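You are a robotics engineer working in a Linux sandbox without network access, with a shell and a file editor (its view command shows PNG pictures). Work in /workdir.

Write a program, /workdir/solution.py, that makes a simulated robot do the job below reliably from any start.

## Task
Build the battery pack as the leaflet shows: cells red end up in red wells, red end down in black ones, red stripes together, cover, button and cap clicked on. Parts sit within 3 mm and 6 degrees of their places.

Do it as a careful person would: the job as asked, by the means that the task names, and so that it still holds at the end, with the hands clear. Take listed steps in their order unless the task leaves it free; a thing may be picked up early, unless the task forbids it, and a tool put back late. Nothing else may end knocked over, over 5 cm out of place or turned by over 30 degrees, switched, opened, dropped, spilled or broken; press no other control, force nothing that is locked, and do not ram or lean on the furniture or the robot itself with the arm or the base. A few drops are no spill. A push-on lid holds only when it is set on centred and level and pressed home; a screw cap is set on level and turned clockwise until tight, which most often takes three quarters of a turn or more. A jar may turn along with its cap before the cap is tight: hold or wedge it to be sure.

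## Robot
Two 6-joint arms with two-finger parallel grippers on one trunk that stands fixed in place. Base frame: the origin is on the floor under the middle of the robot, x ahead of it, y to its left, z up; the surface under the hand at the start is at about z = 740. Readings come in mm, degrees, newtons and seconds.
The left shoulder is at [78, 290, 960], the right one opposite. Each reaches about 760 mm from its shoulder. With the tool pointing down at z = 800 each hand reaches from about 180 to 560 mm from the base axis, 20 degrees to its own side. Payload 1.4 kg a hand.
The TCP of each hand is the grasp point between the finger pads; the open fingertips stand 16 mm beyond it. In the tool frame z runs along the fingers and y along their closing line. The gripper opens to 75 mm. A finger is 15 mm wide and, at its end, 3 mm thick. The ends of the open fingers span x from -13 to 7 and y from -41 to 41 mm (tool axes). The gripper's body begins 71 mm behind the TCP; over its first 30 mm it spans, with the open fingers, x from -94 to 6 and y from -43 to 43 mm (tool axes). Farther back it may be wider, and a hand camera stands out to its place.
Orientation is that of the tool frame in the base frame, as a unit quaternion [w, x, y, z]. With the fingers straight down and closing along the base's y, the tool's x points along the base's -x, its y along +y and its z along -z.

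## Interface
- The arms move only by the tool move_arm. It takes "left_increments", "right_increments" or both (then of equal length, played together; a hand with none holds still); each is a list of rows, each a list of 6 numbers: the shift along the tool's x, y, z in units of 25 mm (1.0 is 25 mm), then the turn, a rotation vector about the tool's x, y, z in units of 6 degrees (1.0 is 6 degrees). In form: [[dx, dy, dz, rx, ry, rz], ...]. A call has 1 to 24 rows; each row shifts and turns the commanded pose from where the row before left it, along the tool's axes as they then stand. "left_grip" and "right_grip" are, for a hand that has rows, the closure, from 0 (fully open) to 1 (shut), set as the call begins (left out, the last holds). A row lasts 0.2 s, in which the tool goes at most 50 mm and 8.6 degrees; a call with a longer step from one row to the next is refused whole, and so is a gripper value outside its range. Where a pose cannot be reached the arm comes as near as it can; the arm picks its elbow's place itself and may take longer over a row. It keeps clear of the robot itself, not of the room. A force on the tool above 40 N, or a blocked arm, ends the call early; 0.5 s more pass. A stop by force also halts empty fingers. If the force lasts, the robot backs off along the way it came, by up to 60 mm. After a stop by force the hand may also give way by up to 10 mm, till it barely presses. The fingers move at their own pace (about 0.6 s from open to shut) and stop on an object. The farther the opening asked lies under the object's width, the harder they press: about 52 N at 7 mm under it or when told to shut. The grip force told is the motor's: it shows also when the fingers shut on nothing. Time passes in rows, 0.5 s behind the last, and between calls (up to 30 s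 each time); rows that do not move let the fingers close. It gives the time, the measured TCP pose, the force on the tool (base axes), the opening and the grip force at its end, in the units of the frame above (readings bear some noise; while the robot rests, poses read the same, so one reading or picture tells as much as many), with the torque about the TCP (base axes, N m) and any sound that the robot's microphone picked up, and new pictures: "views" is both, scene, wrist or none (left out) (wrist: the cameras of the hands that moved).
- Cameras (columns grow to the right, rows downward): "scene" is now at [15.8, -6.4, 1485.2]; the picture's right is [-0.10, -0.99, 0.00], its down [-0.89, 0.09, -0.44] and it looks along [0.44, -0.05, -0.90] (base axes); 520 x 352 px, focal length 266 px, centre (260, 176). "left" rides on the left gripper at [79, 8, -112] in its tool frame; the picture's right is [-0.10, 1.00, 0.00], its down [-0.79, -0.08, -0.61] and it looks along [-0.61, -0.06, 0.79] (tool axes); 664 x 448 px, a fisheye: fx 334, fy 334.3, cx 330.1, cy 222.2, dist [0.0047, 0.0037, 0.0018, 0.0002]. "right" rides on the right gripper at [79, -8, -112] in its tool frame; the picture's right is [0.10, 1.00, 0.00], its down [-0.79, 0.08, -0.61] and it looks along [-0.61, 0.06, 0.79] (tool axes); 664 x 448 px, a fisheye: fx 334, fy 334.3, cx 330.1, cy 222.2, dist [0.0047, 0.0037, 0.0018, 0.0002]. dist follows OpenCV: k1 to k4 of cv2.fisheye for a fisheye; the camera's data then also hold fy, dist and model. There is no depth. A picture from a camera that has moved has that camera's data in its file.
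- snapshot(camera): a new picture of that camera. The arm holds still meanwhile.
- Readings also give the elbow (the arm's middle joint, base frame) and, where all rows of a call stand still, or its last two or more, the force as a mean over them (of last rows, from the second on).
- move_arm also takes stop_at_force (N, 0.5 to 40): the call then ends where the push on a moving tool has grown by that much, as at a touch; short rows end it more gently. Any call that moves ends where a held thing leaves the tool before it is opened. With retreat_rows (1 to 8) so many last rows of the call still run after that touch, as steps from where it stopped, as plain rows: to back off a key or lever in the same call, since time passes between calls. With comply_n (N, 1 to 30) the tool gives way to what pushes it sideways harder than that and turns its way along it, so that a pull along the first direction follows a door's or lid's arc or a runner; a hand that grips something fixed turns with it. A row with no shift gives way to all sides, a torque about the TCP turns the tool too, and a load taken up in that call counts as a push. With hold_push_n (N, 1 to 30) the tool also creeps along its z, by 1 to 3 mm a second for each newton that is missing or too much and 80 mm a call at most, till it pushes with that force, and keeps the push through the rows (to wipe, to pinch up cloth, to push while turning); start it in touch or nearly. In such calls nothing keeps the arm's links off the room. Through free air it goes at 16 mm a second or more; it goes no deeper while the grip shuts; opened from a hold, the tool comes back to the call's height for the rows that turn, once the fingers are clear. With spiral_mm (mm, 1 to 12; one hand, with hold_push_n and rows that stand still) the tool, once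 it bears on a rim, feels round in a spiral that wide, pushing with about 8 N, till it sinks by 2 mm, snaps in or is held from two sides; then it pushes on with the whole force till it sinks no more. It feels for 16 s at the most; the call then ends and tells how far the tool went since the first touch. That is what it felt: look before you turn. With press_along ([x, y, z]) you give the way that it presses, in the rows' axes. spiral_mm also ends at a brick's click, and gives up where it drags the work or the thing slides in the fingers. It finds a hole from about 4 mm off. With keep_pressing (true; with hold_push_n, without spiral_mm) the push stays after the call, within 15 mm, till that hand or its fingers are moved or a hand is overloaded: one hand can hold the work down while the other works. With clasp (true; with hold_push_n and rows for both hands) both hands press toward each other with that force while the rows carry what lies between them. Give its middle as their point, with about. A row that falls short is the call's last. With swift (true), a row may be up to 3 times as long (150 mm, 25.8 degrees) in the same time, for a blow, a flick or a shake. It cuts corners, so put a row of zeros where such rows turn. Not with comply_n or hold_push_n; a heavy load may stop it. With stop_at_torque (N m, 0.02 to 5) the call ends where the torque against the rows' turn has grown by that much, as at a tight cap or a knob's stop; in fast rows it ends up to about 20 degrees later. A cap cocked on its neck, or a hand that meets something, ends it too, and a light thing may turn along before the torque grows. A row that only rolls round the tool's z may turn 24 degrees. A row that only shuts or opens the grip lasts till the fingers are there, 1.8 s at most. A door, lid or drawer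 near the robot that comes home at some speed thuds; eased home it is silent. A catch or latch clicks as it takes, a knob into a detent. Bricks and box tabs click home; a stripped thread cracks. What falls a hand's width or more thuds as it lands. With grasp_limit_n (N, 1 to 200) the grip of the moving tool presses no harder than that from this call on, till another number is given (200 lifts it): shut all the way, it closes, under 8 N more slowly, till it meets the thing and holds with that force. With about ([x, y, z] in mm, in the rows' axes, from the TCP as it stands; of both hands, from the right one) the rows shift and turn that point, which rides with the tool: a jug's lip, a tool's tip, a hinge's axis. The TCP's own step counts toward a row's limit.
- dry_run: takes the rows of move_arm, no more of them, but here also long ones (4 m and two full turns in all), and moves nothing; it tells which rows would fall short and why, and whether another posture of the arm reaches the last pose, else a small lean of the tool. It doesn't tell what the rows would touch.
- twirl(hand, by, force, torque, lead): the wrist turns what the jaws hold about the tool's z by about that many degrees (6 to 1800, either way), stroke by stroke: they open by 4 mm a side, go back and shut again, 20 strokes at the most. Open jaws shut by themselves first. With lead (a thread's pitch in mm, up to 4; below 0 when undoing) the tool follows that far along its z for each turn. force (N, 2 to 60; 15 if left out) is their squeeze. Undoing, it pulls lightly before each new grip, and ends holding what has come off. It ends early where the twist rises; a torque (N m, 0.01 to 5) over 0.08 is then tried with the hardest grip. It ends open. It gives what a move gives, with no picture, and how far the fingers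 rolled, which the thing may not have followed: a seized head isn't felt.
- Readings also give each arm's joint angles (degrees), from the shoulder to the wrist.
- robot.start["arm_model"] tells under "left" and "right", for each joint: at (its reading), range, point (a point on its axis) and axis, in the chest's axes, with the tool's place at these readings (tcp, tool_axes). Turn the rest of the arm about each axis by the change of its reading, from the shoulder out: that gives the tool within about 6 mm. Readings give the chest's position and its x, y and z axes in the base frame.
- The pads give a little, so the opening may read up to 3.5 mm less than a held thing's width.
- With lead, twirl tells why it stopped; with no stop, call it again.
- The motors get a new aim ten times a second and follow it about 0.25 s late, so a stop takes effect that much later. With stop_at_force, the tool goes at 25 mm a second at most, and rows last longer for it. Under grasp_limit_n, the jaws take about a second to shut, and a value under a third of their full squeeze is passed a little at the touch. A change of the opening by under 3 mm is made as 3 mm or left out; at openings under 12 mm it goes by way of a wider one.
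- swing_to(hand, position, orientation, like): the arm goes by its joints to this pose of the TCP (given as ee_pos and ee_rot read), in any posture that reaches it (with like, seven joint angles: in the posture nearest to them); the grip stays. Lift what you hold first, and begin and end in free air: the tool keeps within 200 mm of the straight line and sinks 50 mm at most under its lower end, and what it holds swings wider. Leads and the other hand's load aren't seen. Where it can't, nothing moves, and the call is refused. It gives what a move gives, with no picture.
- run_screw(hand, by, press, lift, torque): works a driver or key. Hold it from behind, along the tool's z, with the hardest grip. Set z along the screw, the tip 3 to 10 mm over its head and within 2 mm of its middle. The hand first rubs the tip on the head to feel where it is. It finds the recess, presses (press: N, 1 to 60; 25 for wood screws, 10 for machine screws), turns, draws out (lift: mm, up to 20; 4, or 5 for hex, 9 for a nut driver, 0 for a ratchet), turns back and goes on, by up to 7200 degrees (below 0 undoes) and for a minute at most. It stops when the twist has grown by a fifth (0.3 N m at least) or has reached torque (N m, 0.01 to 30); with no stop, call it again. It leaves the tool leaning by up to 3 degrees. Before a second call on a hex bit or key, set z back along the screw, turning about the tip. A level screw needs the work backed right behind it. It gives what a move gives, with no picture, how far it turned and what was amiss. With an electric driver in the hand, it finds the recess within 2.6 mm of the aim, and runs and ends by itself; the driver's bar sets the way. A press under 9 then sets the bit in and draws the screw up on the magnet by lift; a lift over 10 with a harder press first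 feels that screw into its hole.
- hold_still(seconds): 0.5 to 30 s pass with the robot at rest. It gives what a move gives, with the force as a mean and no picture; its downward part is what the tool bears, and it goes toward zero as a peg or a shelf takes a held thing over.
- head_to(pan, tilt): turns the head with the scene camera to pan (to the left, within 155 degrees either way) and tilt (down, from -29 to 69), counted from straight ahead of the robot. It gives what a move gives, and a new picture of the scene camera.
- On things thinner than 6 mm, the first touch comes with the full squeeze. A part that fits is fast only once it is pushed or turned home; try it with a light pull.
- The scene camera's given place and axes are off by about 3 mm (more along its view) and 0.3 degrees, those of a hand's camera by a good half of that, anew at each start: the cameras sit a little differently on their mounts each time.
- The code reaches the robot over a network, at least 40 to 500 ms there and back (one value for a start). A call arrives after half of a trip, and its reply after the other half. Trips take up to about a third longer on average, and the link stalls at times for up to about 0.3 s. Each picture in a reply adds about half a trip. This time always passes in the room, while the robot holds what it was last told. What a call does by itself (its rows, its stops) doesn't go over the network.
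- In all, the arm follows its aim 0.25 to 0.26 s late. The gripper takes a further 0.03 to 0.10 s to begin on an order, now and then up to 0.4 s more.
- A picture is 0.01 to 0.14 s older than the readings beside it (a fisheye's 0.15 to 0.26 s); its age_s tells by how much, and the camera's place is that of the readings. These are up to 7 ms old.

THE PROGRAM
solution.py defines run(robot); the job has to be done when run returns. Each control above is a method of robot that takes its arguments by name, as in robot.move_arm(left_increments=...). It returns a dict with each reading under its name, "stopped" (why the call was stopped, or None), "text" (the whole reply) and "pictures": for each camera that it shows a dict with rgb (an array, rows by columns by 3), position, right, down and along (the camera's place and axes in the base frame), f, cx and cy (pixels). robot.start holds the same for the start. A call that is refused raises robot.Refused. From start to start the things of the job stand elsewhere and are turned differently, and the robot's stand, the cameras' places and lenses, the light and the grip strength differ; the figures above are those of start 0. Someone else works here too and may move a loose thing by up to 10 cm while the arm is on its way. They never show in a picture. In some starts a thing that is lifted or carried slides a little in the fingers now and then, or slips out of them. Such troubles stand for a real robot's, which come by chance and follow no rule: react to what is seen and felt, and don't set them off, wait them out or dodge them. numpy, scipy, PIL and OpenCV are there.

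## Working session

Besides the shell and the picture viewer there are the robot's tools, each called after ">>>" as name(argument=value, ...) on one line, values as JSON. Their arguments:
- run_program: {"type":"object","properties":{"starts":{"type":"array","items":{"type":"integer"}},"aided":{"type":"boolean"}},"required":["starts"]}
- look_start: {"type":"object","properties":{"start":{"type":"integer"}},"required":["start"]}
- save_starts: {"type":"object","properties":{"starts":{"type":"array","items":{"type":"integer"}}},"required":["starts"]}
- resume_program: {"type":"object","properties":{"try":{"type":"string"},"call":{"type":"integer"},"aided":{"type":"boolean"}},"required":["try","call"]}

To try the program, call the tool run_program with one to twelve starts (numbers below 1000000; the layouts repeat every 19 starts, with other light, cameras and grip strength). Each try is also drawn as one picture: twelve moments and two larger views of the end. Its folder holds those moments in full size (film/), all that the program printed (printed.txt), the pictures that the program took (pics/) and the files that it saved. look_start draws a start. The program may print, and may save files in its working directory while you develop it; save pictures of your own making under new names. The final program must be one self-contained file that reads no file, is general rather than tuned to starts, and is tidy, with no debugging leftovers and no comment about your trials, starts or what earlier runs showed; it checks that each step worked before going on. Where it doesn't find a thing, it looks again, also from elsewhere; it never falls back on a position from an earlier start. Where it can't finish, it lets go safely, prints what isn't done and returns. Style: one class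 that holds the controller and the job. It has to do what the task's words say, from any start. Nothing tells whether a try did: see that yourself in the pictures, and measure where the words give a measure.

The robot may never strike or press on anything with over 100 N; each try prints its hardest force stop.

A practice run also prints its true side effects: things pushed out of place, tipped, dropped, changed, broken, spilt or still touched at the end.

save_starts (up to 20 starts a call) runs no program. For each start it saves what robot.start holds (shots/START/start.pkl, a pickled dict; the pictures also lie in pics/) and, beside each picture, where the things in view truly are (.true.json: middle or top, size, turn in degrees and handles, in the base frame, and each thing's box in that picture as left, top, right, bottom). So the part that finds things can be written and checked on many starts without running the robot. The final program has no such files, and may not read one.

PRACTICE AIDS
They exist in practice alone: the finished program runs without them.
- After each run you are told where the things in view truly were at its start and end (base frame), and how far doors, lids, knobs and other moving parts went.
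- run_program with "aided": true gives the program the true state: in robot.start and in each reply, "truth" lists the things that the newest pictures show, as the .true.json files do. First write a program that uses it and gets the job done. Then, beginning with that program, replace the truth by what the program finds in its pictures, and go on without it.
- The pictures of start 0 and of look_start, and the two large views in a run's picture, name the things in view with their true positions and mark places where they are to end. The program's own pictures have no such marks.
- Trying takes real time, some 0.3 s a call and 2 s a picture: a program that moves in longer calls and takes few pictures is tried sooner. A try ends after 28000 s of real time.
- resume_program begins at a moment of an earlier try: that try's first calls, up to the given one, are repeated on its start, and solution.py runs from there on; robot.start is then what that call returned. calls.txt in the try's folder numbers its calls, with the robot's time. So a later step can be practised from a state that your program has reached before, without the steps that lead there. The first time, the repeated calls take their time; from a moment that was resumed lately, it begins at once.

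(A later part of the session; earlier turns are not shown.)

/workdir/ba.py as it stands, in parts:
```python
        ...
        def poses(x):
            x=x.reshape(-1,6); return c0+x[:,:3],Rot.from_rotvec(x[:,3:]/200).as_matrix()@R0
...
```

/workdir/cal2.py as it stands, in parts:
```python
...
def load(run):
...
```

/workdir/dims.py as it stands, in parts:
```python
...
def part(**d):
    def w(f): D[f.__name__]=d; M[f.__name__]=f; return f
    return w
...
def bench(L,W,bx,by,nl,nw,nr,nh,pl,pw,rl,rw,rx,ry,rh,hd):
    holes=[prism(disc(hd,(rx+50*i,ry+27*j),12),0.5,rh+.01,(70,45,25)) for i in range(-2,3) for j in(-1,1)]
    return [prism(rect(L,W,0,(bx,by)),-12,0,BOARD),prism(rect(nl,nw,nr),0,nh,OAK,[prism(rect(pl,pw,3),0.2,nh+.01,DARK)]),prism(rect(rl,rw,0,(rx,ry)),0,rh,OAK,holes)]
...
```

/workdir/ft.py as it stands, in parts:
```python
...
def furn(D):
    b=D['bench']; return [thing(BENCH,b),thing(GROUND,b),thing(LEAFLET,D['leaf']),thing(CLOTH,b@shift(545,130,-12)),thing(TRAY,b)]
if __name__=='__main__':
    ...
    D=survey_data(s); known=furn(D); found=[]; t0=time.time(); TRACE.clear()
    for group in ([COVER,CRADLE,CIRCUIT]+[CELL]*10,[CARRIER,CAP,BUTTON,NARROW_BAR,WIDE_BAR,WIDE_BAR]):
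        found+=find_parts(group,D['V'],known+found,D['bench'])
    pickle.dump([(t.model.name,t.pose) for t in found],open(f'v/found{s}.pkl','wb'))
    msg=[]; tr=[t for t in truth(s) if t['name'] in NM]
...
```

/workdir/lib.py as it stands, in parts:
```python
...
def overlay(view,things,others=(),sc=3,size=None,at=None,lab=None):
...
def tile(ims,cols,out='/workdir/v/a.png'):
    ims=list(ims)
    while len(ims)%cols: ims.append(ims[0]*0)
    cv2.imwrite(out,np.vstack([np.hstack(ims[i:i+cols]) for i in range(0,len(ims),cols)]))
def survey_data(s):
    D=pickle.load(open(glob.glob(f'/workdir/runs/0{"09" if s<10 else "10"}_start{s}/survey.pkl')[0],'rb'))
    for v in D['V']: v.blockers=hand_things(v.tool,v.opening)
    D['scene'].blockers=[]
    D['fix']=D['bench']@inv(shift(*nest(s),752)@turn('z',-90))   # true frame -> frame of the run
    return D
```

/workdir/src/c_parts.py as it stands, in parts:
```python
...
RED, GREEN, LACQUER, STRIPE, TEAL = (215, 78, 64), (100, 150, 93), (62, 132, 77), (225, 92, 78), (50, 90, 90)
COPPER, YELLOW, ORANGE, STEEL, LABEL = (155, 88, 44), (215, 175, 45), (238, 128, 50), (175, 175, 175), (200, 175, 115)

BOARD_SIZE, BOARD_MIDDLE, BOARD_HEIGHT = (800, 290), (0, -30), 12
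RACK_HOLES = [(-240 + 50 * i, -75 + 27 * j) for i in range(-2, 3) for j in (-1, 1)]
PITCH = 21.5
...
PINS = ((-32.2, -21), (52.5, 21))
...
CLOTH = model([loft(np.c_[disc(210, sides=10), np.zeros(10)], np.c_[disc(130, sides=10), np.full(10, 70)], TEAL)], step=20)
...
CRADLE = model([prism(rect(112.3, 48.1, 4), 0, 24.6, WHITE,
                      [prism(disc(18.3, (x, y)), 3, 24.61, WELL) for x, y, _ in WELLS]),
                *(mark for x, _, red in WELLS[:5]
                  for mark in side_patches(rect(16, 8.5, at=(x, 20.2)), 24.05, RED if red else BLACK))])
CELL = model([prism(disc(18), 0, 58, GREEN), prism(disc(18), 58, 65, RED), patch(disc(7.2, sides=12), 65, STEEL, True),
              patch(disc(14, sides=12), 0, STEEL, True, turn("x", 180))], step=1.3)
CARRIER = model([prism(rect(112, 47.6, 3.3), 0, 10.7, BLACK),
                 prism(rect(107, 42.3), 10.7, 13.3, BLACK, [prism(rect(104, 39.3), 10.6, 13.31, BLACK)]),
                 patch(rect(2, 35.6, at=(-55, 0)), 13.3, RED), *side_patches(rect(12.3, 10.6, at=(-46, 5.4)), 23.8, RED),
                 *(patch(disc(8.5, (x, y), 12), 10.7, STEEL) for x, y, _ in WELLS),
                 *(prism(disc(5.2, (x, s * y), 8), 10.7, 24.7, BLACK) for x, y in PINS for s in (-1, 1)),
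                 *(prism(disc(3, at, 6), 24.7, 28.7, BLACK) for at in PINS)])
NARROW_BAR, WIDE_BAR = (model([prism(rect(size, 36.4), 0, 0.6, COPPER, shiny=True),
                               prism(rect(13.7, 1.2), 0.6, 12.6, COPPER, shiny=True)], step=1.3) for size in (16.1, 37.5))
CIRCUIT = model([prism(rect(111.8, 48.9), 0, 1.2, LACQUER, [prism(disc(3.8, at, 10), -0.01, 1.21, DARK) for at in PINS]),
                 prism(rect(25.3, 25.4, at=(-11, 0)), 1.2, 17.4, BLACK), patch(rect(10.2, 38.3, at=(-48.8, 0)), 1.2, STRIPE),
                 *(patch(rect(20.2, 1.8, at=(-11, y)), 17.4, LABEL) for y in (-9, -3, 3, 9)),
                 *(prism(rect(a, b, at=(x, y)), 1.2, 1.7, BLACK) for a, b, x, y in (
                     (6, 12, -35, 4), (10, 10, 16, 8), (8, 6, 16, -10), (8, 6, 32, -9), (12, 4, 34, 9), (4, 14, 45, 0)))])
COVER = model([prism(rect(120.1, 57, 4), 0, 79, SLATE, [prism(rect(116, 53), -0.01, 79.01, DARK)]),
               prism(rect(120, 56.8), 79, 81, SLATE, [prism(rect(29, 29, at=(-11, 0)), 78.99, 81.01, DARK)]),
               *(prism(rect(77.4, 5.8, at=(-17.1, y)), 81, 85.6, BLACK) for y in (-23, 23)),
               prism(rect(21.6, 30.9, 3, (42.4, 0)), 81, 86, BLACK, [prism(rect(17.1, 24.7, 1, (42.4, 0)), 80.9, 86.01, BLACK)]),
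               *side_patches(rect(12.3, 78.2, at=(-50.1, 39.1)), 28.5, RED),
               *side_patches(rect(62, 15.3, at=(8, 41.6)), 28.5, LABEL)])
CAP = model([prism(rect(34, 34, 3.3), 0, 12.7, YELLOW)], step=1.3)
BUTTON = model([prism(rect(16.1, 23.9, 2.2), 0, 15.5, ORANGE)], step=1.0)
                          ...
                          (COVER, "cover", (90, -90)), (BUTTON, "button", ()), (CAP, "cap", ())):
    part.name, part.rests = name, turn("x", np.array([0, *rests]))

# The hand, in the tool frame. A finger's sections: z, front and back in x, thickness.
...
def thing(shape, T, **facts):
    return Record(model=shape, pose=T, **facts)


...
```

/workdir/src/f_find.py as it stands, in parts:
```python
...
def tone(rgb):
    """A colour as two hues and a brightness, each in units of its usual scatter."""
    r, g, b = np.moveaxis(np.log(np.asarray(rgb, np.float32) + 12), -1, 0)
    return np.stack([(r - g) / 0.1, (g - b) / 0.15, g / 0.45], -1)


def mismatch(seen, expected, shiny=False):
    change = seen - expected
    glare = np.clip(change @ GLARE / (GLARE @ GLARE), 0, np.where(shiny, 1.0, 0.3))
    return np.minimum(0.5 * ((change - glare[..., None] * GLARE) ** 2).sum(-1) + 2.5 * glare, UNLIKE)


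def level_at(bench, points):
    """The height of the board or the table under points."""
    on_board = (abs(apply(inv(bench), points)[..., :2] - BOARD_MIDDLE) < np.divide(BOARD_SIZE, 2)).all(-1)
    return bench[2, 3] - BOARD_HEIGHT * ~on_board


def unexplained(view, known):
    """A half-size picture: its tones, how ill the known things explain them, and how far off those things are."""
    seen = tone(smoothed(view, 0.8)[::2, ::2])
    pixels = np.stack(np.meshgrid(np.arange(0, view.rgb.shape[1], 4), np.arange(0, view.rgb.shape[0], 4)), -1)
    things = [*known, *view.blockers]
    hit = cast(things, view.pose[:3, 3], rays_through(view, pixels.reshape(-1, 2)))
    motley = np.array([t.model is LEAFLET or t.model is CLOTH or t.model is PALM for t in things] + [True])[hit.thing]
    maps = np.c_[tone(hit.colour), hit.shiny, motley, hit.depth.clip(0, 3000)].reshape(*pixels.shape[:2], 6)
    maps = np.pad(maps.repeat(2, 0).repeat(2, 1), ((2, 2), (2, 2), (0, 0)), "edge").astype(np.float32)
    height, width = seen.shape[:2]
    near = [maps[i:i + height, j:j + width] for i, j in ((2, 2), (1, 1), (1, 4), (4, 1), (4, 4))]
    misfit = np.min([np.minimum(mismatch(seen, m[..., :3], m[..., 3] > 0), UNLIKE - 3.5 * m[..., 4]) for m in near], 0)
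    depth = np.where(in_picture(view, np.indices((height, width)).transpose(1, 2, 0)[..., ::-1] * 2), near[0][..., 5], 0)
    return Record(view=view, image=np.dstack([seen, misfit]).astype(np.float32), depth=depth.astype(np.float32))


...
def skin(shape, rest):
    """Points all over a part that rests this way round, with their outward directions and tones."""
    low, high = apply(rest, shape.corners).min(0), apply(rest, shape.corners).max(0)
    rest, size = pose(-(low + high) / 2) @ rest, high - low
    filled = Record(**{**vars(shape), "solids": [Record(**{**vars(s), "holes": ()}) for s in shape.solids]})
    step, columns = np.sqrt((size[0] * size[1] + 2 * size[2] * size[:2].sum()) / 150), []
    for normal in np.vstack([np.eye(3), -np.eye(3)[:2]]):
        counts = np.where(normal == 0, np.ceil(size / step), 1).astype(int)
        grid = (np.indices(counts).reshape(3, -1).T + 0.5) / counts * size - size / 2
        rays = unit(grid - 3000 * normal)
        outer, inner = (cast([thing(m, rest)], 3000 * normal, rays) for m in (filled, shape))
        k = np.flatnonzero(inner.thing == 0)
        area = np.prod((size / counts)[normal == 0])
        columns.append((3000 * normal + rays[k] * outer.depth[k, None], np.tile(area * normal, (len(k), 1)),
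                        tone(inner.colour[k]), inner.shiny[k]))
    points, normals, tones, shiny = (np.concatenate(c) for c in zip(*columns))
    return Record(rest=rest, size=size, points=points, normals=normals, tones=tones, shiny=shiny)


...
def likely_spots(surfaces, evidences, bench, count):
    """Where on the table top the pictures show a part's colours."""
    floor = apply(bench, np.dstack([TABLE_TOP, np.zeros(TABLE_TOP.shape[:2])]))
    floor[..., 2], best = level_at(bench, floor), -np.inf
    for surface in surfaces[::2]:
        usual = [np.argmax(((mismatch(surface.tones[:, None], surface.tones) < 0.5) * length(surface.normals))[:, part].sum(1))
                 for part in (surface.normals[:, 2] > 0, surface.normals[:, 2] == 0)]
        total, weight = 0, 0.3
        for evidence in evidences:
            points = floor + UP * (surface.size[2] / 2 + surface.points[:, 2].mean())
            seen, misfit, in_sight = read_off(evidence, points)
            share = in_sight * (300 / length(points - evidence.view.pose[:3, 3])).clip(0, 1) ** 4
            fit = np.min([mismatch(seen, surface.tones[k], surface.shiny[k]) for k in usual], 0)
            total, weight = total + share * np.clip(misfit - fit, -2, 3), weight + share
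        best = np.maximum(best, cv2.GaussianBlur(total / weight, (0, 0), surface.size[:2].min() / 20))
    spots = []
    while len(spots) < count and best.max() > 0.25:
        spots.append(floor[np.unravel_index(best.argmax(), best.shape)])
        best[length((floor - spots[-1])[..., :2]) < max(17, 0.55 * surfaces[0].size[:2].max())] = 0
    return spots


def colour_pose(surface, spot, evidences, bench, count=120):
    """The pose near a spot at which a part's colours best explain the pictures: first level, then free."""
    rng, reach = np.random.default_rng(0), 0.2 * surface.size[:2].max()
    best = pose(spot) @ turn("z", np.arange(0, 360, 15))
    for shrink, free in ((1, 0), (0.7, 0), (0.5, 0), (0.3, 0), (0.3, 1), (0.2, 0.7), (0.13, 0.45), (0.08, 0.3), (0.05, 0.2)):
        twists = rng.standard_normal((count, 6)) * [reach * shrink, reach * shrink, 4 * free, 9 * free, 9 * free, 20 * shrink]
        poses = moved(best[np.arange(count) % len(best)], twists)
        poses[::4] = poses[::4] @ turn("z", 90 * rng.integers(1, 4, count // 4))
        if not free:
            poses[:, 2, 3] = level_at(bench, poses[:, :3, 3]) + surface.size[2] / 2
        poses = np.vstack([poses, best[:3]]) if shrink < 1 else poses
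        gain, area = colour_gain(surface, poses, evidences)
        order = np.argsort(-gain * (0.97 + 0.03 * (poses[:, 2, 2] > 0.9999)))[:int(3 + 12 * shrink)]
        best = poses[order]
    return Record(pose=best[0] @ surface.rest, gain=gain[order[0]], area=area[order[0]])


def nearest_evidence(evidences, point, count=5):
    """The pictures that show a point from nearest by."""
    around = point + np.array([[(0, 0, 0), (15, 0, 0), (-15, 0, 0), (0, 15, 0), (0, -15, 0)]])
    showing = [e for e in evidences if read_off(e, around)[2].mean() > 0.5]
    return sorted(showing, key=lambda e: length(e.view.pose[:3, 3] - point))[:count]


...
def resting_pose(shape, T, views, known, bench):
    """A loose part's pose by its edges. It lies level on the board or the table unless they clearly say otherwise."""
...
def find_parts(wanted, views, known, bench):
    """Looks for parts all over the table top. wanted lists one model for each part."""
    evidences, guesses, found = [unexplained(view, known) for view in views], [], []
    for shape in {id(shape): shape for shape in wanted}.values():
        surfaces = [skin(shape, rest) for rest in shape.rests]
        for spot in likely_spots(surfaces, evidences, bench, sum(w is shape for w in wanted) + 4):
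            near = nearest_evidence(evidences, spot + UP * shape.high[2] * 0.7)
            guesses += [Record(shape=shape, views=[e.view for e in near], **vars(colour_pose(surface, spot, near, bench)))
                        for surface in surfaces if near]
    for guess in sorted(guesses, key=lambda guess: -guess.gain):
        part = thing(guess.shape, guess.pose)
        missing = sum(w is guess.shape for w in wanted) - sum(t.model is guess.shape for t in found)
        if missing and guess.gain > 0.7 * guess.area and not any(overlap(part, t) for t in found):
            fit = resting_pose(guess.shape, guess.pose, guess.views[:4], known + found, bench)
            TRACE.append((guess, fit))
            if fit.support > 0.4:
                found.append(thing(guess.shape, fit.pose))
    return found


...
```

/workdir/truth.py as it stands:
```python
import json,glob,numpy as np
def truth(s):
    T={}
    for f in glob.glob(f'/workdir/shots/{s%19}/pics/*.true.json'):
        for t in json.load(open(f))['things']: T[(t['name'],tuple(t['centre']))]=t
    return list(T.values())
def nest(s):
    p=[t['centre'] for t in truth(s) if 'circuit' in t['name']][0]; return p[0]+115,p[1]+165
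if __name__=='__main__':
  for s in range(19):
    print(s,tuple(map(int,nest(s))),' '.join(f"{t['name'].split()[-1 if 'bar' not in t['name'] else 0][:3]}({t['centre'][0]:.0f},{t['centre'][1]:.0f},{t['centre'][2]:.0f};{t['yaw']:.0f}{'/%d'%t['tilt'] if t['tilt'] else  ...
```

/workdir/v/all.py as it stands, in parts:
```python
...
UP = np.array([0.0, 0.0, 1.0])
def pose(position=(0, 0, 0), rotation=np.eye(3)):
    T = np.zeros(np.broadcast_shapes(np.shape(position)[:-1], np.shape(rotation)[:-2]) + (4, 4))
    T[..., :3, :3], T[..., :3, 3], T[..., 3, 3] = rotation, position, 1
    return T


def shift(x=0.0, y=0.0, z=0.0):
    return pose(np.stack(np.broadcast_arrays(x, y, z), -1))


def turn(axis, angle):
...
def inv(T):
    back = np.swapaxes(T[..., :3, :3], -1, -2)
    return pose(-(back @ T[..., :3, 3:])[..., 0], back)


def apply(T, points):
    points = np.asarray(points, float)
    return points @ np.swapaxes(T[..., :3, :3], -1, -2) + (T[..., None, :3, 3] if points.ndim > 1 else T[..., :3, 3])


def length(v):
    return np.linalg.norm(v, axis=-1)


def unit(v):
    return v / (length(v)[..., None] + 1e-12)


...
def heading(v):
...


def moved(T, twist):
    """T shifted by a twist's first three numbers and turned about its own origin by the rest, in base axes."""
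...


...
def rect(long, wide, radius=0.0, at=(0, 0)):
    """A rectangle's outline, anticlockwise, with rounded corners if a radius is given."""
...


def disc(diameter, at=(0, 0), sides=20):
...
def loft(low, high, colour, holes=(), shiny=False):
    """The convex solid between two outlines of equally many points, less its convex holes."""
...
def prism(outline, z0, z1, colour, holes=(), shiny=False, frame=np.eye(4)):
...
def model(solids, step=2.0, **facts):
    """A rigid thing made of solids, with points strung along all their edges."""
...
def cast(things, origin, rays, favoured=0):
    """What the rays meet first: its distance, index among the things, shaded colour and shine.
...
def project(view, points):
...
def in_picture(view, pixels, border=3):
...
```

View /workdir/v/a.png

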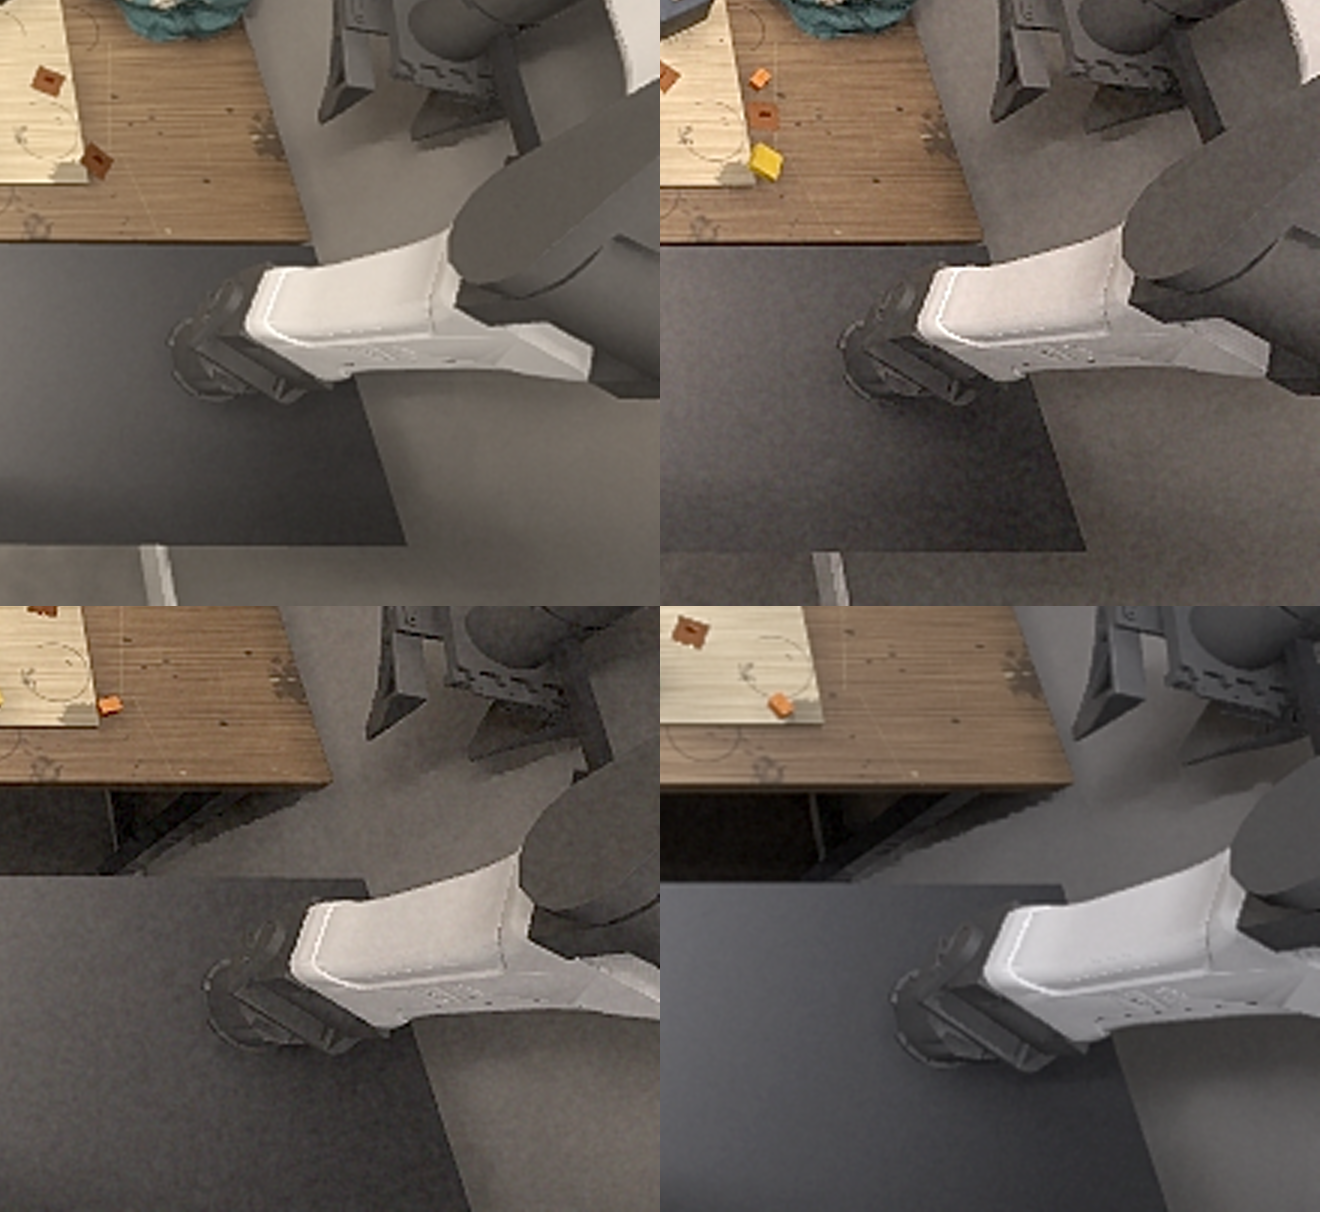

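```bash
cd /workdir; python - <<'E'
p='/workdir/src/c_parts.py'; s=open(p).read()
import re
a=s.index('CLOTH = '); b=s.index('TRAY = ')
s=s[:a]+'''SURROUNDINGS = model([prism(rect(100, 2000, at=(720, 0)), -50, 900, STEEL), prism(rect(2000, 100, at=(0, 610)), -50, 900, STEEL),
                      loft(np.c_[disc(216, (542, 138), 10), np.full(10, -12)],
                           np.c_[disc(130, (545, 135), 10), np.full(10, 120)], TEAL)], step=1000)  # two walls and a cloth
'''+s[b:]
s=s.replace("prism(rect(13.7, 1.2), 0.6, 12.6, COPPER, shiny=True)","prism(rect(13.7, 1.2), 0.6, 12.6, TAB, shiny=True)")
s=s.replace("\nBOARD_SIZE,","TAB = (130, 55, 30)\n\nBOARD_SIZE,",1)
s=s.replace("for at in PINS]),\n                 prism(rect(25.3","for at in PINS], True),\n                 prism(rect(25.3")
open(p,'w').write(s)
p='/workdir/src/f_find.py'; s=open(p).read()
s=s.replace("t.model is CLOTH","t.model is SURROUNDINGS")
a=s.index("        usual = [np.argmax"); b=s.index("        total, weight = 0, 0.3")
s=s[:a]+s[b:]
s=s.replace("for k in usual]","for k in surface.main]")
s=s.replace('''    return Record(rest=rest, size=size, points=points, normals=normals, tones=tones, shiny=shiny)
''','''    alike, share, main = mismatch(tones[:, None], tones) < 0.7, length(normals) * (0.4 + (normals[:, 2] > 0)), []
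    share /= share.sum()
    while (alike @ share).max() > 0.15:
        main.append((alike @ share).argmax())
        share[alike[main[-1]]] = 0
    return Record(rest=rest, size=size, points=points, normals=normals, tones=tones, shiny=shiny, main=main)
''')
s=s.replace("guess.gain > 0.7 * guess.area","guess.gain > 0.4 * guess.area")
s=s.replace('''            fit = resting_pose(guess.shape, guess.pose, guess.views[:4], known + found, bench)
''','''            fit = max((resting_pose(guess.shape, guess.pose @ turn("z", angle), guess.views[:4], known + found, bench)
                       for angle in ((0, 90) if guess.shape is WIDE_BAR else (0,))), key=lambda fit: fit.support)
''')
s=s.replace("fit.support > 0.4:","fit.support > 0.48:")
open(p,'w').write(s)
p='/workdir/ft.py'; s=open(p).read()
s=s.replace("thing(CLOTH,b@shift(545,130,-12))","thing(SURROUNDINGS,b)")
s=s.replace('''    for group in ([COVER,CRADLE,CIRCUIT]+[CELL]*10,[CARRIER,CAP,BUTTON,NARROW_BAR,WIDE_BAR,WIDE_BAR]):
        found+=find_parts(group,D['V'],known+found,D['bench'])
''','''    wanted=[]
    for group in ([COVER,CRADLE,CIRCUIT]+[CELL]*10,[CARRIER,CAP,BUTTON,NARROW_BAR,WIDE_BAR,WIDE_BAR],[]):
        wanted+=group
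        if wanted:
            new=find_parts(wanted,D['V'],known+found,D['bench']); found+=new
            for t in new: del wanted[[w is t.model for w in wanted].index(True)]
''')
open(p,'w').write(s)
E
cat > par.sh <<'E'
#!/bin/bash
# par.sh script args... : splits the args over two processes
export OMP_NUM_THREADS=1 OPENBLAS_NUM_THREADS=1; s=$1; shift; a=("$@"); h=$(( (${#a[@]}+1)/2 ))
python $s ${a[@]:0:$h} > v/o1.txt 2>&1 & python $s ${a[@]:$h} > v/o2.txt 2>&1; wait; cat v/o1.txt v/o2.txt
E
chmod +x par.sh; ./par.sh ft.py $(seq 0 18)
```

```text
0 19 31s wide bus bar e[ 0.7 -2.  -1. ] tilt 0/0 dyaw -1
     cov:2.2/0.83 cra:0.9/0.89 cir:0.8/0.84 con:2.3/0.88 wid:2.9/0.93 cap:1.7/0.70 wid:2.4/0.93 cel:1.4/0.48/t11 nar:2.5/0.87 cel:1.4/0.47/t7 but:2.4/0.88
1 18 41s MISSING cradle | cell e[ 54.1 -44.5   0.2] tilt 180/0 dyaw 0
     cov:2.5/0.75 cir:2.8/0.29/t21 cir:2.7/0.29 cir:2.5/0.23 cel:1.5/0.29 cel:1.4/0.29/t27 cel:1.4/0.29/t25 cel:1.4/0.30/t20 cel:1.6/0.33 cir:2.5/0.22 cel:1.7/0.34/t43 cel:1.6/0.26/t46 cel:1.2/0.50/t27 cel:1.7/0.33/t42 cel:1.4/0.27/t41 cel:1.4/0.35/t43 cel:1.4/0.25/t36 cel:1.3/0.29/t42 cel:1.2/0.30/t15 cel:1.2/0.27/t41 cel:1.0/0.25 con:2.4/0.87 wid:2.7/0.90 wid:2.7/0.88 cap:2.3/0.87 cir:0.6/0.80 but:2.6/0.82 nar:2.2/0.85
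2 19 28s 
     cov:2.3/0.49/t6 cir:1.8/0.80 cra:1.0/0.90 con:2.5/0.84 cap:2.6/0.82 wid:2.8/0.91 wid:2.8/0.84 nar:2.6/0.88 but:2.3/0.81
3 18 52s cell e[  0.2 -49.9   0. ] tilt 0/180 dyaw 0 | cell e[ 59.1 -28.2   0. ] tilt 180/0 dyaw 0
     cov:2.5/0.74/t7 cra:0.8/0.86 cir:2.3/0.16 cir:2.5/0.27 cir:2.8/0.32/t19 cel:1.3/0.23/t25 cel:1.4/0.23/t16 cel:1.4/0.26 cel:1.3/0.24/t29 cel:1.3/0.24/t21 cel:1.5/0.31 cel:1.4/0.36/t40 cel:1.5/0.31/t44 cel:1.6/0.32/t49 cel:1.4/0.35/t46 cel:1.4/0.32/t46 cel:1.3/0.31/t44 cel:1.4/0.27/t46 cel:1.4/0.26/t49 cel:1.2/0.31 cel:1.1/0.20/t43 cel:1.0/0.24/t35 cel:0.9/0.22/t17 cel:1.8/0.10 con:2.3/0.85 cir:0.8/0.82 wid:2.8/0.90 cap:2.3/0.94 wid:1.5/0.83 nar:2.5/0.86 but:2.4/0.90 cel:1.3/0.30 cel:1.1/0.47/t7 cel:0.8/0.45/t10 cel:1.3/0.30
4 19 30s cell e[ 0.4 50.   0.3] tilt 180/0 dyaw 0
     cov:2.2/0.82 cra:0.9/0.87 cir:1.0/0.85 cel:2.4/0.32 con:2.5/0.89 wid:2.9/0.88 cap:2.3/0.78 wid:1.7/0.79 but:2.4/0.79 nar:2.5/0.88 cel:1.2/0.52
5 19 36s 
     cov:2.3/0.50 cra:1.1/0.37/t6 cir:1.4/0.83 cra:1.1/0.40/t11 con:2.5/0.90 cra:0.9/0.90 cap:2.2/0.84 wid:1.3/0.89 wid:1.1/0.88 but:1.9/0.92 nar:1.3/0.89
6 18 32s wide bus bar e[-15.1 104.9   2.2] tilt 0/29 dyaw 85
     cov:2.3/0.83 cir:1.2/0.82 cra:0.9/0.89 con:2.5/0.80 wid:2.2/0.78 cap:1.2/0.69 nar:2.4/0.83 wid:1.6/0.46/t19 but:2.4/0.89 wid:1.6/0.46/t19
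7 19 33s cell e[ 0.2 50.   0.3] tilt 180/0 dyaw 0
     cov:2.5/0.86 cra:1.3/0.42/t2 cra:1.2/0.39/t5 cir:1.0/0.80 cra:0.6/0.88 con:2.6/0.86 wid:2.6/0.83 cap:2.3/0.80 wid:2.1/0.84 nar:2.4/0.82 but:2.6/0.85 cel:1.1/0.40/t43 cel:1.2/0.41
8 19 34s cell e[ 0.3 49.9 -0.1] tilt 0/0 dyaw 0
     cov:2.6/0.77/t6 cir:1.1/0.79 cra:0.8/0.84 cel:0.8/0.39 con:2.2/0.72/t11 wid:2.9/0.90 cap:2.4/0.76 wid:1.6/0.82 but:2.8/0.86 nar:2.5/0.84 cel:1.1/0.46/t7 cel:1.0/0.33/t45 cel:1.4/0.43 cel:1.0/0.39/t43 cel:0.7/0.46
9 19 31s cell e[-0.1 50.2  0.4] tilt 180/0 dyaw 0
     cov:2.5/0.81 cir:1.4/0.79 cra:1.2/0.29 cra:1.0/0.34/t6 cra:0.6/0.95 cel:1.7/0.54/t24 con:2.5/0.82 wid:2.9/0.90 wid:2.8/0.91 cap:2.4/0.81 but:2.5/0.89 nar:2.3/0.91
10 19 29s contact carrier e[ 1.4 -0.6 -1.8] tilt 11/11 dyaw -0
     cov:2.2/0.77 cra:0.8/0.87 cir:0.9/0.80 con:2.1/0.74/t11 cap:2.7/0.93 wid:1.9/0.81 wid:2.3/0.81/t29 but:2.2/0.80 nar:1.8/0.86
11 19 27s 
     cov:2.2/0.81/t8 cra:0.9/0.87 cir:2.7/0.39 cir:0.5/0.84 con:2.3/0.82 cap:2.6/0.84 wid:2.8/0.83 wid:2.2/0.87/t28 nar:2.4/0.87 but:2.5/0.89
12 18 33s MISSING cradle | cell e[ 0.1 49.8  0.6] tilt 180/0 dyaw 0
     cov:2.0/0.82 cra:1.2/0.32/t25 cra:1.1/0.31/t26 cir:1.0/0.81 con:2.5/0.84 cap:2.8/0.87/t17 wid:2.7/0.89 wid:1.8/0.76 but:2.3/0.85 cra:0.9/0.41/t38 cel:1.1/0.28/t45 cra:0.9/0.41/t38 nar:1.4/0.84
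13 19 31s cell e[ 0.1 50.1  0.3] tilt 180/0 dyaw 0
     cov:2.3/0.48 cra:1.2/0.34/t12 cir:1.2/0.82 cra:0.7/0.85 con:2.5/0.79 cap:2.2/0.83 wid:2.1/0.87 wid:1.7/0.86 nar:2.4/0.82 but:2.6/0.85 cel:1.1/0.50/t14
14 19 30s cell e[100.8  96.4  12.2] tilt 180/0 dyaw 0
     cov:2.2/0.49 cir:1.7/0.82 cra:1.3/0.34/t4 cra:1.2/0.36/t20 cra:0.8/0.93 con:2.6/0.86 wid:2.9/0.91 wid:2.9/0.92 cap:2.1/0.78 nar:2.5/0.86 but:2.3/0.95
15 19 53s cell e[  0.  -49.9   0.3] tilt 180/0 dyaw 0
     cov:2.2/0.74 cra:1.3/0.44/t3 cra:1.2/0.36 cra:0.9/0.92 cir:2.2/0.27 cel:1.8/0.35/t23 cel:1.8/0.33 cel:1.7/0.36/t26 cir:2.8/0.29 cel:2.0/0.30/t28 cel:1.9/0.19/t27 cel:1.7/0.26/t47 cel:1.6/0.24/t35 cel:1.9/0.24/t9 cel:1.5/0.18/t36 cel:1.3/0.25/t28 cel:1.3/0.40 cel:1.4/0.29/t40 cel:1.3/0.21/t24 cel:1.2/0.19 cel:1.1/0.33/t39 cel:0.9/0.21 cel:0.8/0.33/t20 cel:0.6/0.22 cel:0.8/0.22 con:2.6/0.81 cir:1.3/0.79 wid:2.8/0.89 cap:2.5/0.94 wid:1.6/0.87 but:2.4/0.83 nar:1.4/0.82 cel:1.1/0.49
16 19 32s cell e[ -0.2 -49.6  -0. ] tilt 0/180 dyaw 0
     cov:2.3/0.65/t7 cra:1.2/0.43 cra:1.1/0.41 cir:1.2/0.86 cra:0.7/0.84 con:2.6/0.85 wid:2.9/0.91/t16 wid:2.7/0.89 cap:2.2/0.78 nar:2.4/0.86 but:1.9/0.87 cel:0.8/0.38 cel:0.8/0.29 cel:1.0/0.49/t32
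17 19 50s cell e[-0.1 49.9  0.4] tilt 180/0 dyaw 0 | cell e[ 38.  -53.9   0.7] tilt 180/0 dyaw 0 | circuit board e[ 0.4  0.7 -3. ] tilt 4/0 dyaw -1
     cov:2.4/0.67/t7 cra:0.8/0.90 cir:2.4/0.22/t13 cir:2.6/0.09 cel:1.8/0.28/t24 cel:1.8/0.20 cel:1.8/0.29/t25 cel:1.8/0.33/t24 cel:1.7/0.21 cir:2.0/0.23 cel:1.7/0.23 cir:2.7/0.31 cel:1.8/0.24/t36 cel:1.7/0.26/t37 cel:1.9/0.26/t35 cel:1.5/0.23/t37 cel:1.7/0.25/t46 cel:1.5/0.25/t40 cel:1.3/0.18/t44 cel:1.3/0.23/t46 cel:1.6/0.19/t37 cel:1.3/0.34/t39 cel:1.4/0.19/t41 cel:1.1/0.18/t30 con:2.2/0.78 cir:1.1/0.65/t4 wid:2.9/0.84 wid:2.4/0.76 cap:1.8/0.78 nar:2.5/0.83 but:2.7/0.81 cel:1.0/0.41/t31 cel:1.0/0.32/t43 cel:1.0/0.40 cel:0.9/0.50
18 19 58s cell e[  0.1 -49.6   0.2] tilt 0/180 dyaw 0
     cov:2.4/0.77 cra:1.2/0.47 cra:1.2/0.46 cir:2.6/0.20 cel:1.6/0.30/t20 cel:1.6/0.24 cel:1.6/0.33/t23 cel:1.6/0.24 cel:1.6/0.24 cel:1.5/0.30/t10 cel:1.8/0.34/t43 cel:1.4/0.39/t5 cel:1.7/0.25/t39 cel:1.5/0.24/t42 cel:1.6/0.22/t41 cel:1.5/0.27/t35 cel:1.4/0.25/t43 cel:1.3/0.22/t38 cel:1.3/0.28/t47 cel:1.3/0.29/t45 cel:1.2/0.26/t44 cel:0.9/0.23/t40 cel:0.7/0.38/t45 cel:0.6/0.32/t30 cel:0.5/0.38/t36 con:2.5/0.84 cir:1.2/0.80 cra:0.7/0.89 cap:2.9/0.82/t19 wid:2.4/0.89 wid:1.9/0.81 but:2.7/0.87 nar:1.9/0.80 cel:0.8/0.43/t2
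```

```bash
cd /workdir; cat > fv.py <<'E'
from lib import *
from ft import furn
ALL={m.name:m for m in (CRADLE,CELL,CARRIER,NARROW_BAR,WIDE_BAR,CIRCUIT,COVER,BUTTON,CAP)}
def found(s): return [thing(ALL[n],T) for n,T in pickle.load(open(f'v/found{s}.pkl','rb'))]
def best_views(D,p,n=2):
    vs=[v for v in D['V'] if in_picture(v,project(v,p),30) and (cast(v.blockers,v.pose[:3,3],unit(p+np.array([(0,0,0),(0,25,0),(0,-25,0),(25,0,0)])-v.pose[:3,3])).thing<0).all()]
    return sorted(vs,key=lambda v:length(v.pose[:3,3]-p))[:n]
if __name__=='__main__':
    ims=[]
    for a in sys.argv[1:]:
        s,n=a.split(':'); s=int(s); D=survey_data(s); F=found(s)
        if ',' in n: p=apply(D['fix'],np.array(n.split(','),float))
        else: t=[t for t in F if t.model.name.startswith(n)][0]; p=apply(t.pose,t.model.middle)
        for v in best_views(D,p): ims.append(overlay(v,F,furn(D),sc=2.4,size=(460,400),at=p,lab=a))
    tile(ims,4)
E
python fv.py 2:cover 13:cover 1:189,378,759 6:483,-313,756 4:284,84,784 7:334,134,784
```

```text
(no output)
```

View /workdir/v/a.png

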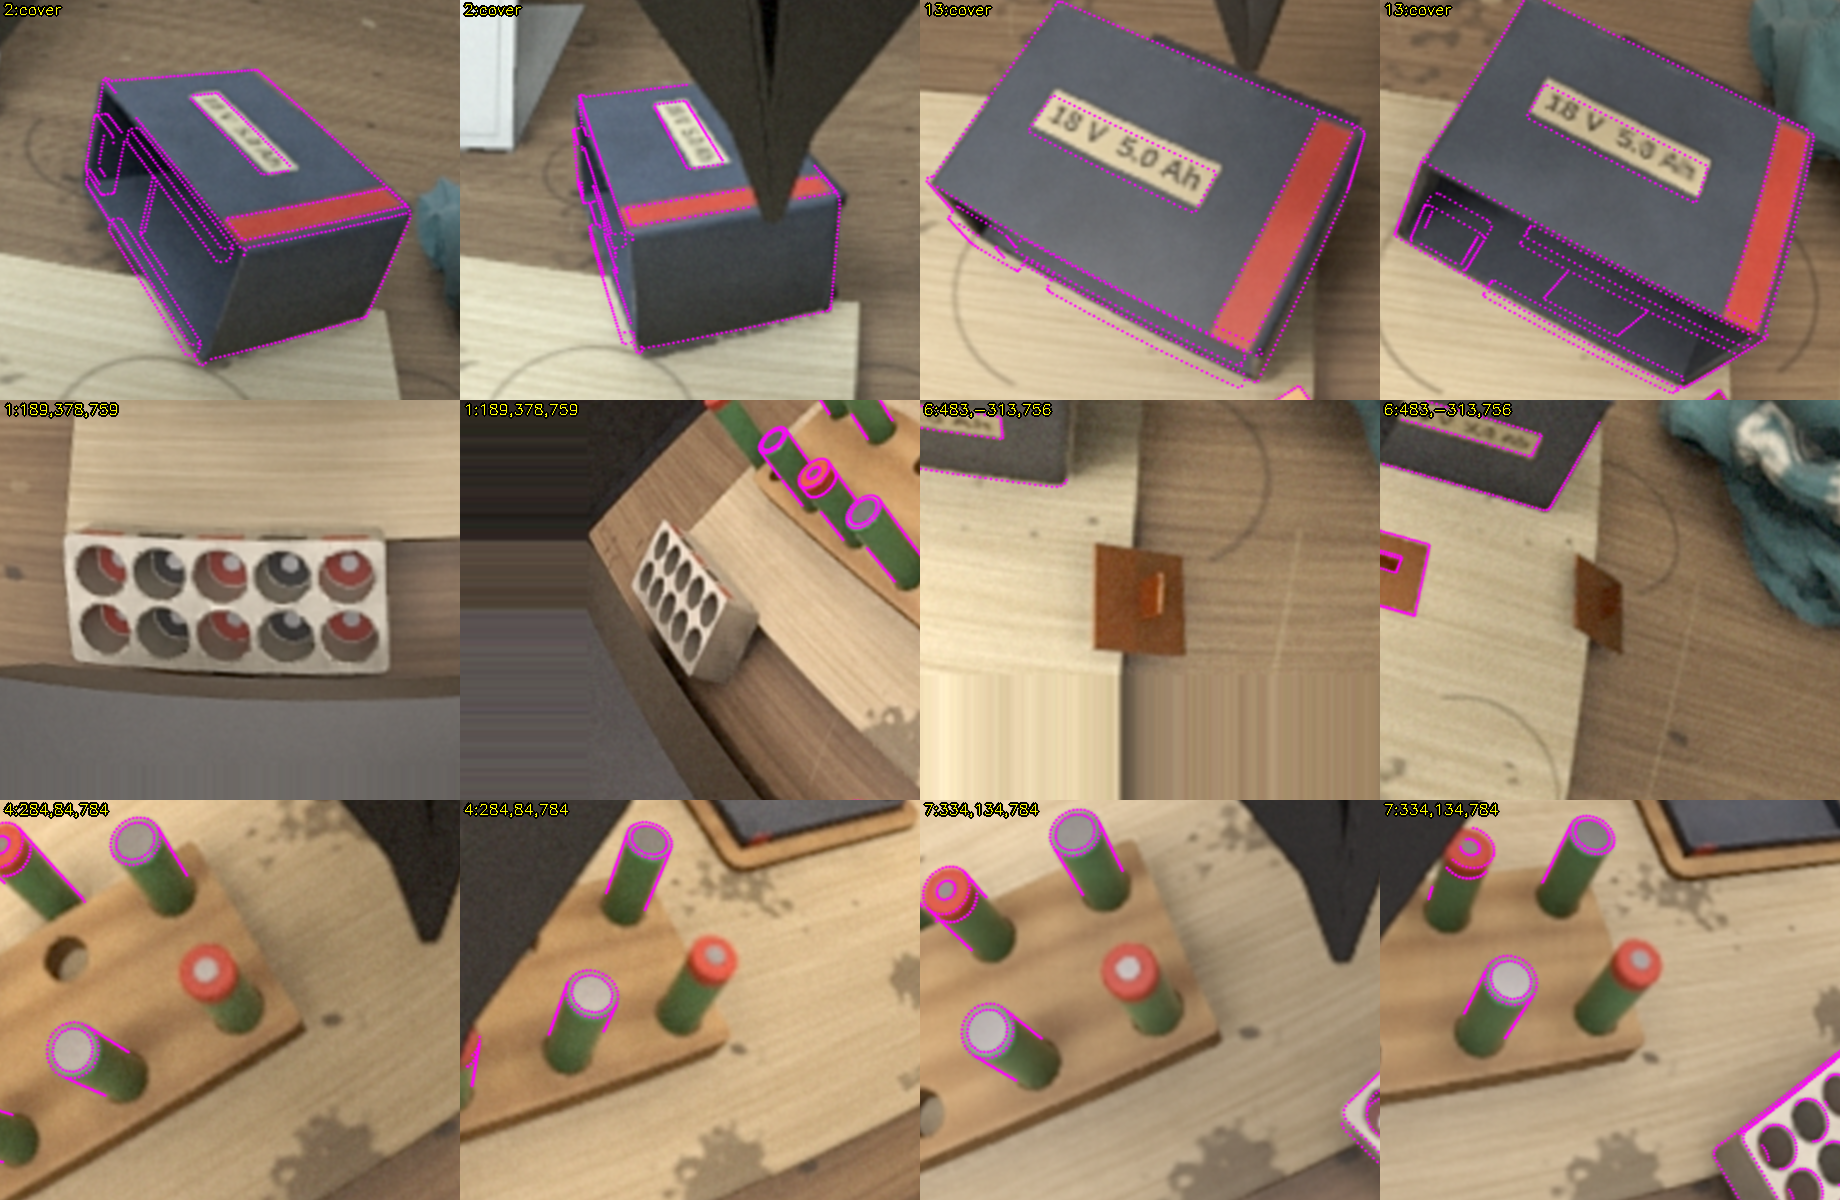

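```bash
cd /workdir; python - <<'E'
p='/workdir/src/f_find.py'; s=open(p).read()
s=s.replace('''def unexplained(view''','''def settled(poses, size, bench):
    """Level boxes of this size, let down onto the board, the table, or the board's edge."""
    local = apply(inv(bench), poses[:, :3, 3])[:, :2] - BOARD_MIDDLE
    beyond = (local - local.clip(-np.divide(BOARD_SIZE, 2), np.divide(BOARD_SIZE, 2))) @ bench[:3, :2].T
    half = abs(np.einsum("ni,nij->nj", unit(beyond), poses[:, :3, :3])) @ size / 2
    slope = np.where(length(beyond) < half, np.minimum(BOARD_HEIGHT / (length(beyond) + half + 1e-6), 0.6), 0)
    drop = level_at(bench, poses[:, :3, 3]) + half * slope + size[2] / 2 - poses[:, 2, 3]
    return moved(poses, np.c_[drop[:, None] * UP, np.cross(UP, unit(beyond)) * np.degrees(np.arcsin(slope))[:, None]])


def unexplained(view''')
s=s.replace('''            poses[:, 2, 3] = level_at(bench, poses[:, :3, 3]) + surface.size[2] / 2
''','''            poses = settled(pose(poses[:, :3, 3]) @ turn("z", heading(poses[:, :3, 0])), surface.size, bench)
''').replace("first level, then free","first at rest, then free")
s=s.replace('''    depth = np.where(in_pic''','''    misfit = np.minimum(misfit, mismatch(seen, tone(TEAL)) + 0.5)
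    depth = np.where(in_pic''')
s=s.replace('''            fit = max((resting_pose(guess.shape, guess.pose @ turn("z", angle), guess.views[:4], known + found, bench)
                       for angle in ((0, 90) if guess.shape is WIDE_BAR else (0,))), key=lambda fit: fit.support)
''','''            fit = max((resting_pose(guess.shape, guess.pose @ T, guess.views[:4], known + found, bench)
                       for T in guess.shape.lookalikes), key=lambda fit: fit.support)
''')
s=s.replace("fit.support > 0.48:","fit.support > 0.56:")
open(p,'w').write(s)
p='/workdir/src/c_parts.py'; s=open(p).read()
s=s.replace('''    part.name, part.rests = name, turn("x", np.array([0, *rests]))
''','''    part.name, part.rests, part.lookalikes = name, turn("x", np.array([0, *rests])), [np.eye(4)]
WIDE_BAR.lookalikes += [turn("z", 90)]
COVER.lookalikes += [shift(z=81) @ turn("x", 180)]
''')
open(p,'w').write(s)
E
cat > t.py <<'E'
from fv import *
D=survey_data(4); known=furn(D); ev=[unexplained(v,known) for v in D['V']]
su=[skin(CELL,r) for r in CELL.rests]; print([(len(s.points),s.tones[s.main]) for s in su])
for sp in likely_spots(su,ev,D['bench'],14):
    near=nearest_evidence(ev,sp+UP*45); print(apply(inv(D['fix']),sp),len(near),[(apply(inv(D['fix'])@g.pose,CELL.middle),round(g.gain),round(g.area)) for g in (colour_pose(s,sp,near,D['bench']) for s in su)])
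E
python t.py
```

```text
[(204, array([[-2.8,  3.6, 10.1]], dtype=float32)), (204, array([[-2.8,  3.6, 10.1]], dtype=float32)), (180, array([[-3.5,  3. , 11. ],
       [-2.3,  4.2,  9.5]], dtype=float32))]
[336. 284. 752.] 4 [(array([339.2, 286.8, 782.5]), 653, 893), (array([339.1, 286.7, 784. ]), 1109, 910), (array([344.3, 277.9, 757.3]), 142, 573)]
[336.  84. 752.] 5 [(array([340.2,  85.7, 782.6]), -10, 812), (array([337. ,  86. , 781.9]), 360, 757), (array([349.9, 113.2, 740.5]), 3, 74)]
[ 286. -266.  752.] 5 [(array([ 271.4, -255. ,  777.9]), 1082, 972), (array([ 273.9, -253. ,  764.5]), 1568, 901), (array([ 271.3, -247.3,  756.1]), 2125, 1354)]
[ 276. -251.  752.] 5 [(array([ 265.7, -255.6,  768.9]), 1025, 1107), (array([ 266.3, -252. ,  763.3]), 1581, 982), (array([ 269.7, -248.4,  763.1]), 1851, 1460)]
[281. 134. 752.] 5 [(array([283.1, 138.2, 786.1]), 443, 875), (array([283.2, 134.5, 784.5]), 797, 865), (array([288.8, 114.1, 750.1]), 246, 253)]
[ 261. -271.  752.] 5 [(array([ 261.3, -256.9,  765.4]), 853, 965), (array([ 259.9, -255.9,  764. ]), 1242, 925), (array([ 269.8, -247.8,  762.9]), 1846, 1476)]
[281. 234. 752.] 5 [(array([284.9, 233.3, 786.3]), 443, 897), (array([285.3, 235.1, 783.4]), 850, 841), (array([291.8, 220.1, 753.4]), 434, 274)]
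[336. 184. 752.] 5 [(array([336.3, 185.3, 782.8]), 865, 886), (array([340.8, 183.2, 776.4]), 331, 804), (array([322. , 203.6, 752.8]), 288, 118)]
[281. 184. 752.] 5 [(array([284.1, 181.6, 782.5]), 1115, 872), (array([284. , 179.7, 783.1]), 763, 902), (array([290.4, 219.4, 755.1]), 266, 360)]
[ 256. -186.  752.] 5 [(array([ 256.1, -192.9,  784.3]), 335, 1097), (array([ 258.8, -188.9,  784.7]), 424, 1185), (array([ 256.6, -202.2,  757.6]), 1343, 1198)]
[ 256. -246.  752.] 5 [(array([ 265.3, -253. ,  771.3]), 902, 1121), (array([ 256.5, -251.1,  772.5]), 1411, 1030), (array([ 272.3, -249.8,  765.1]), 1898, 1461)]
[ 256. -226.  752.] 5 [(array([ 256.3, -239.9,  778.7]), 1077, 1023), (array([ 256. , -239.5,  770.6]), 1090, 1021), (array([ 266.1, -250.9,  762. ]), 1886, 1338)]
[366. 129. 752.] 5 [(array([365.5, 127.4, 782.9]), 1111, 856), (array([365.8, 127.8, 782.9]), 622, 862), (array([352.7, 111.1, 739.5]), -71, 177)]
[286. 369. 740.] 3 [(array([288.6, 371.7, 770.9]), 1628, 884), (array([288.5, 371.7, 769.8]), 1106, 891), (array([292.2, 373.1, 753.9]), -67, 561)]
```

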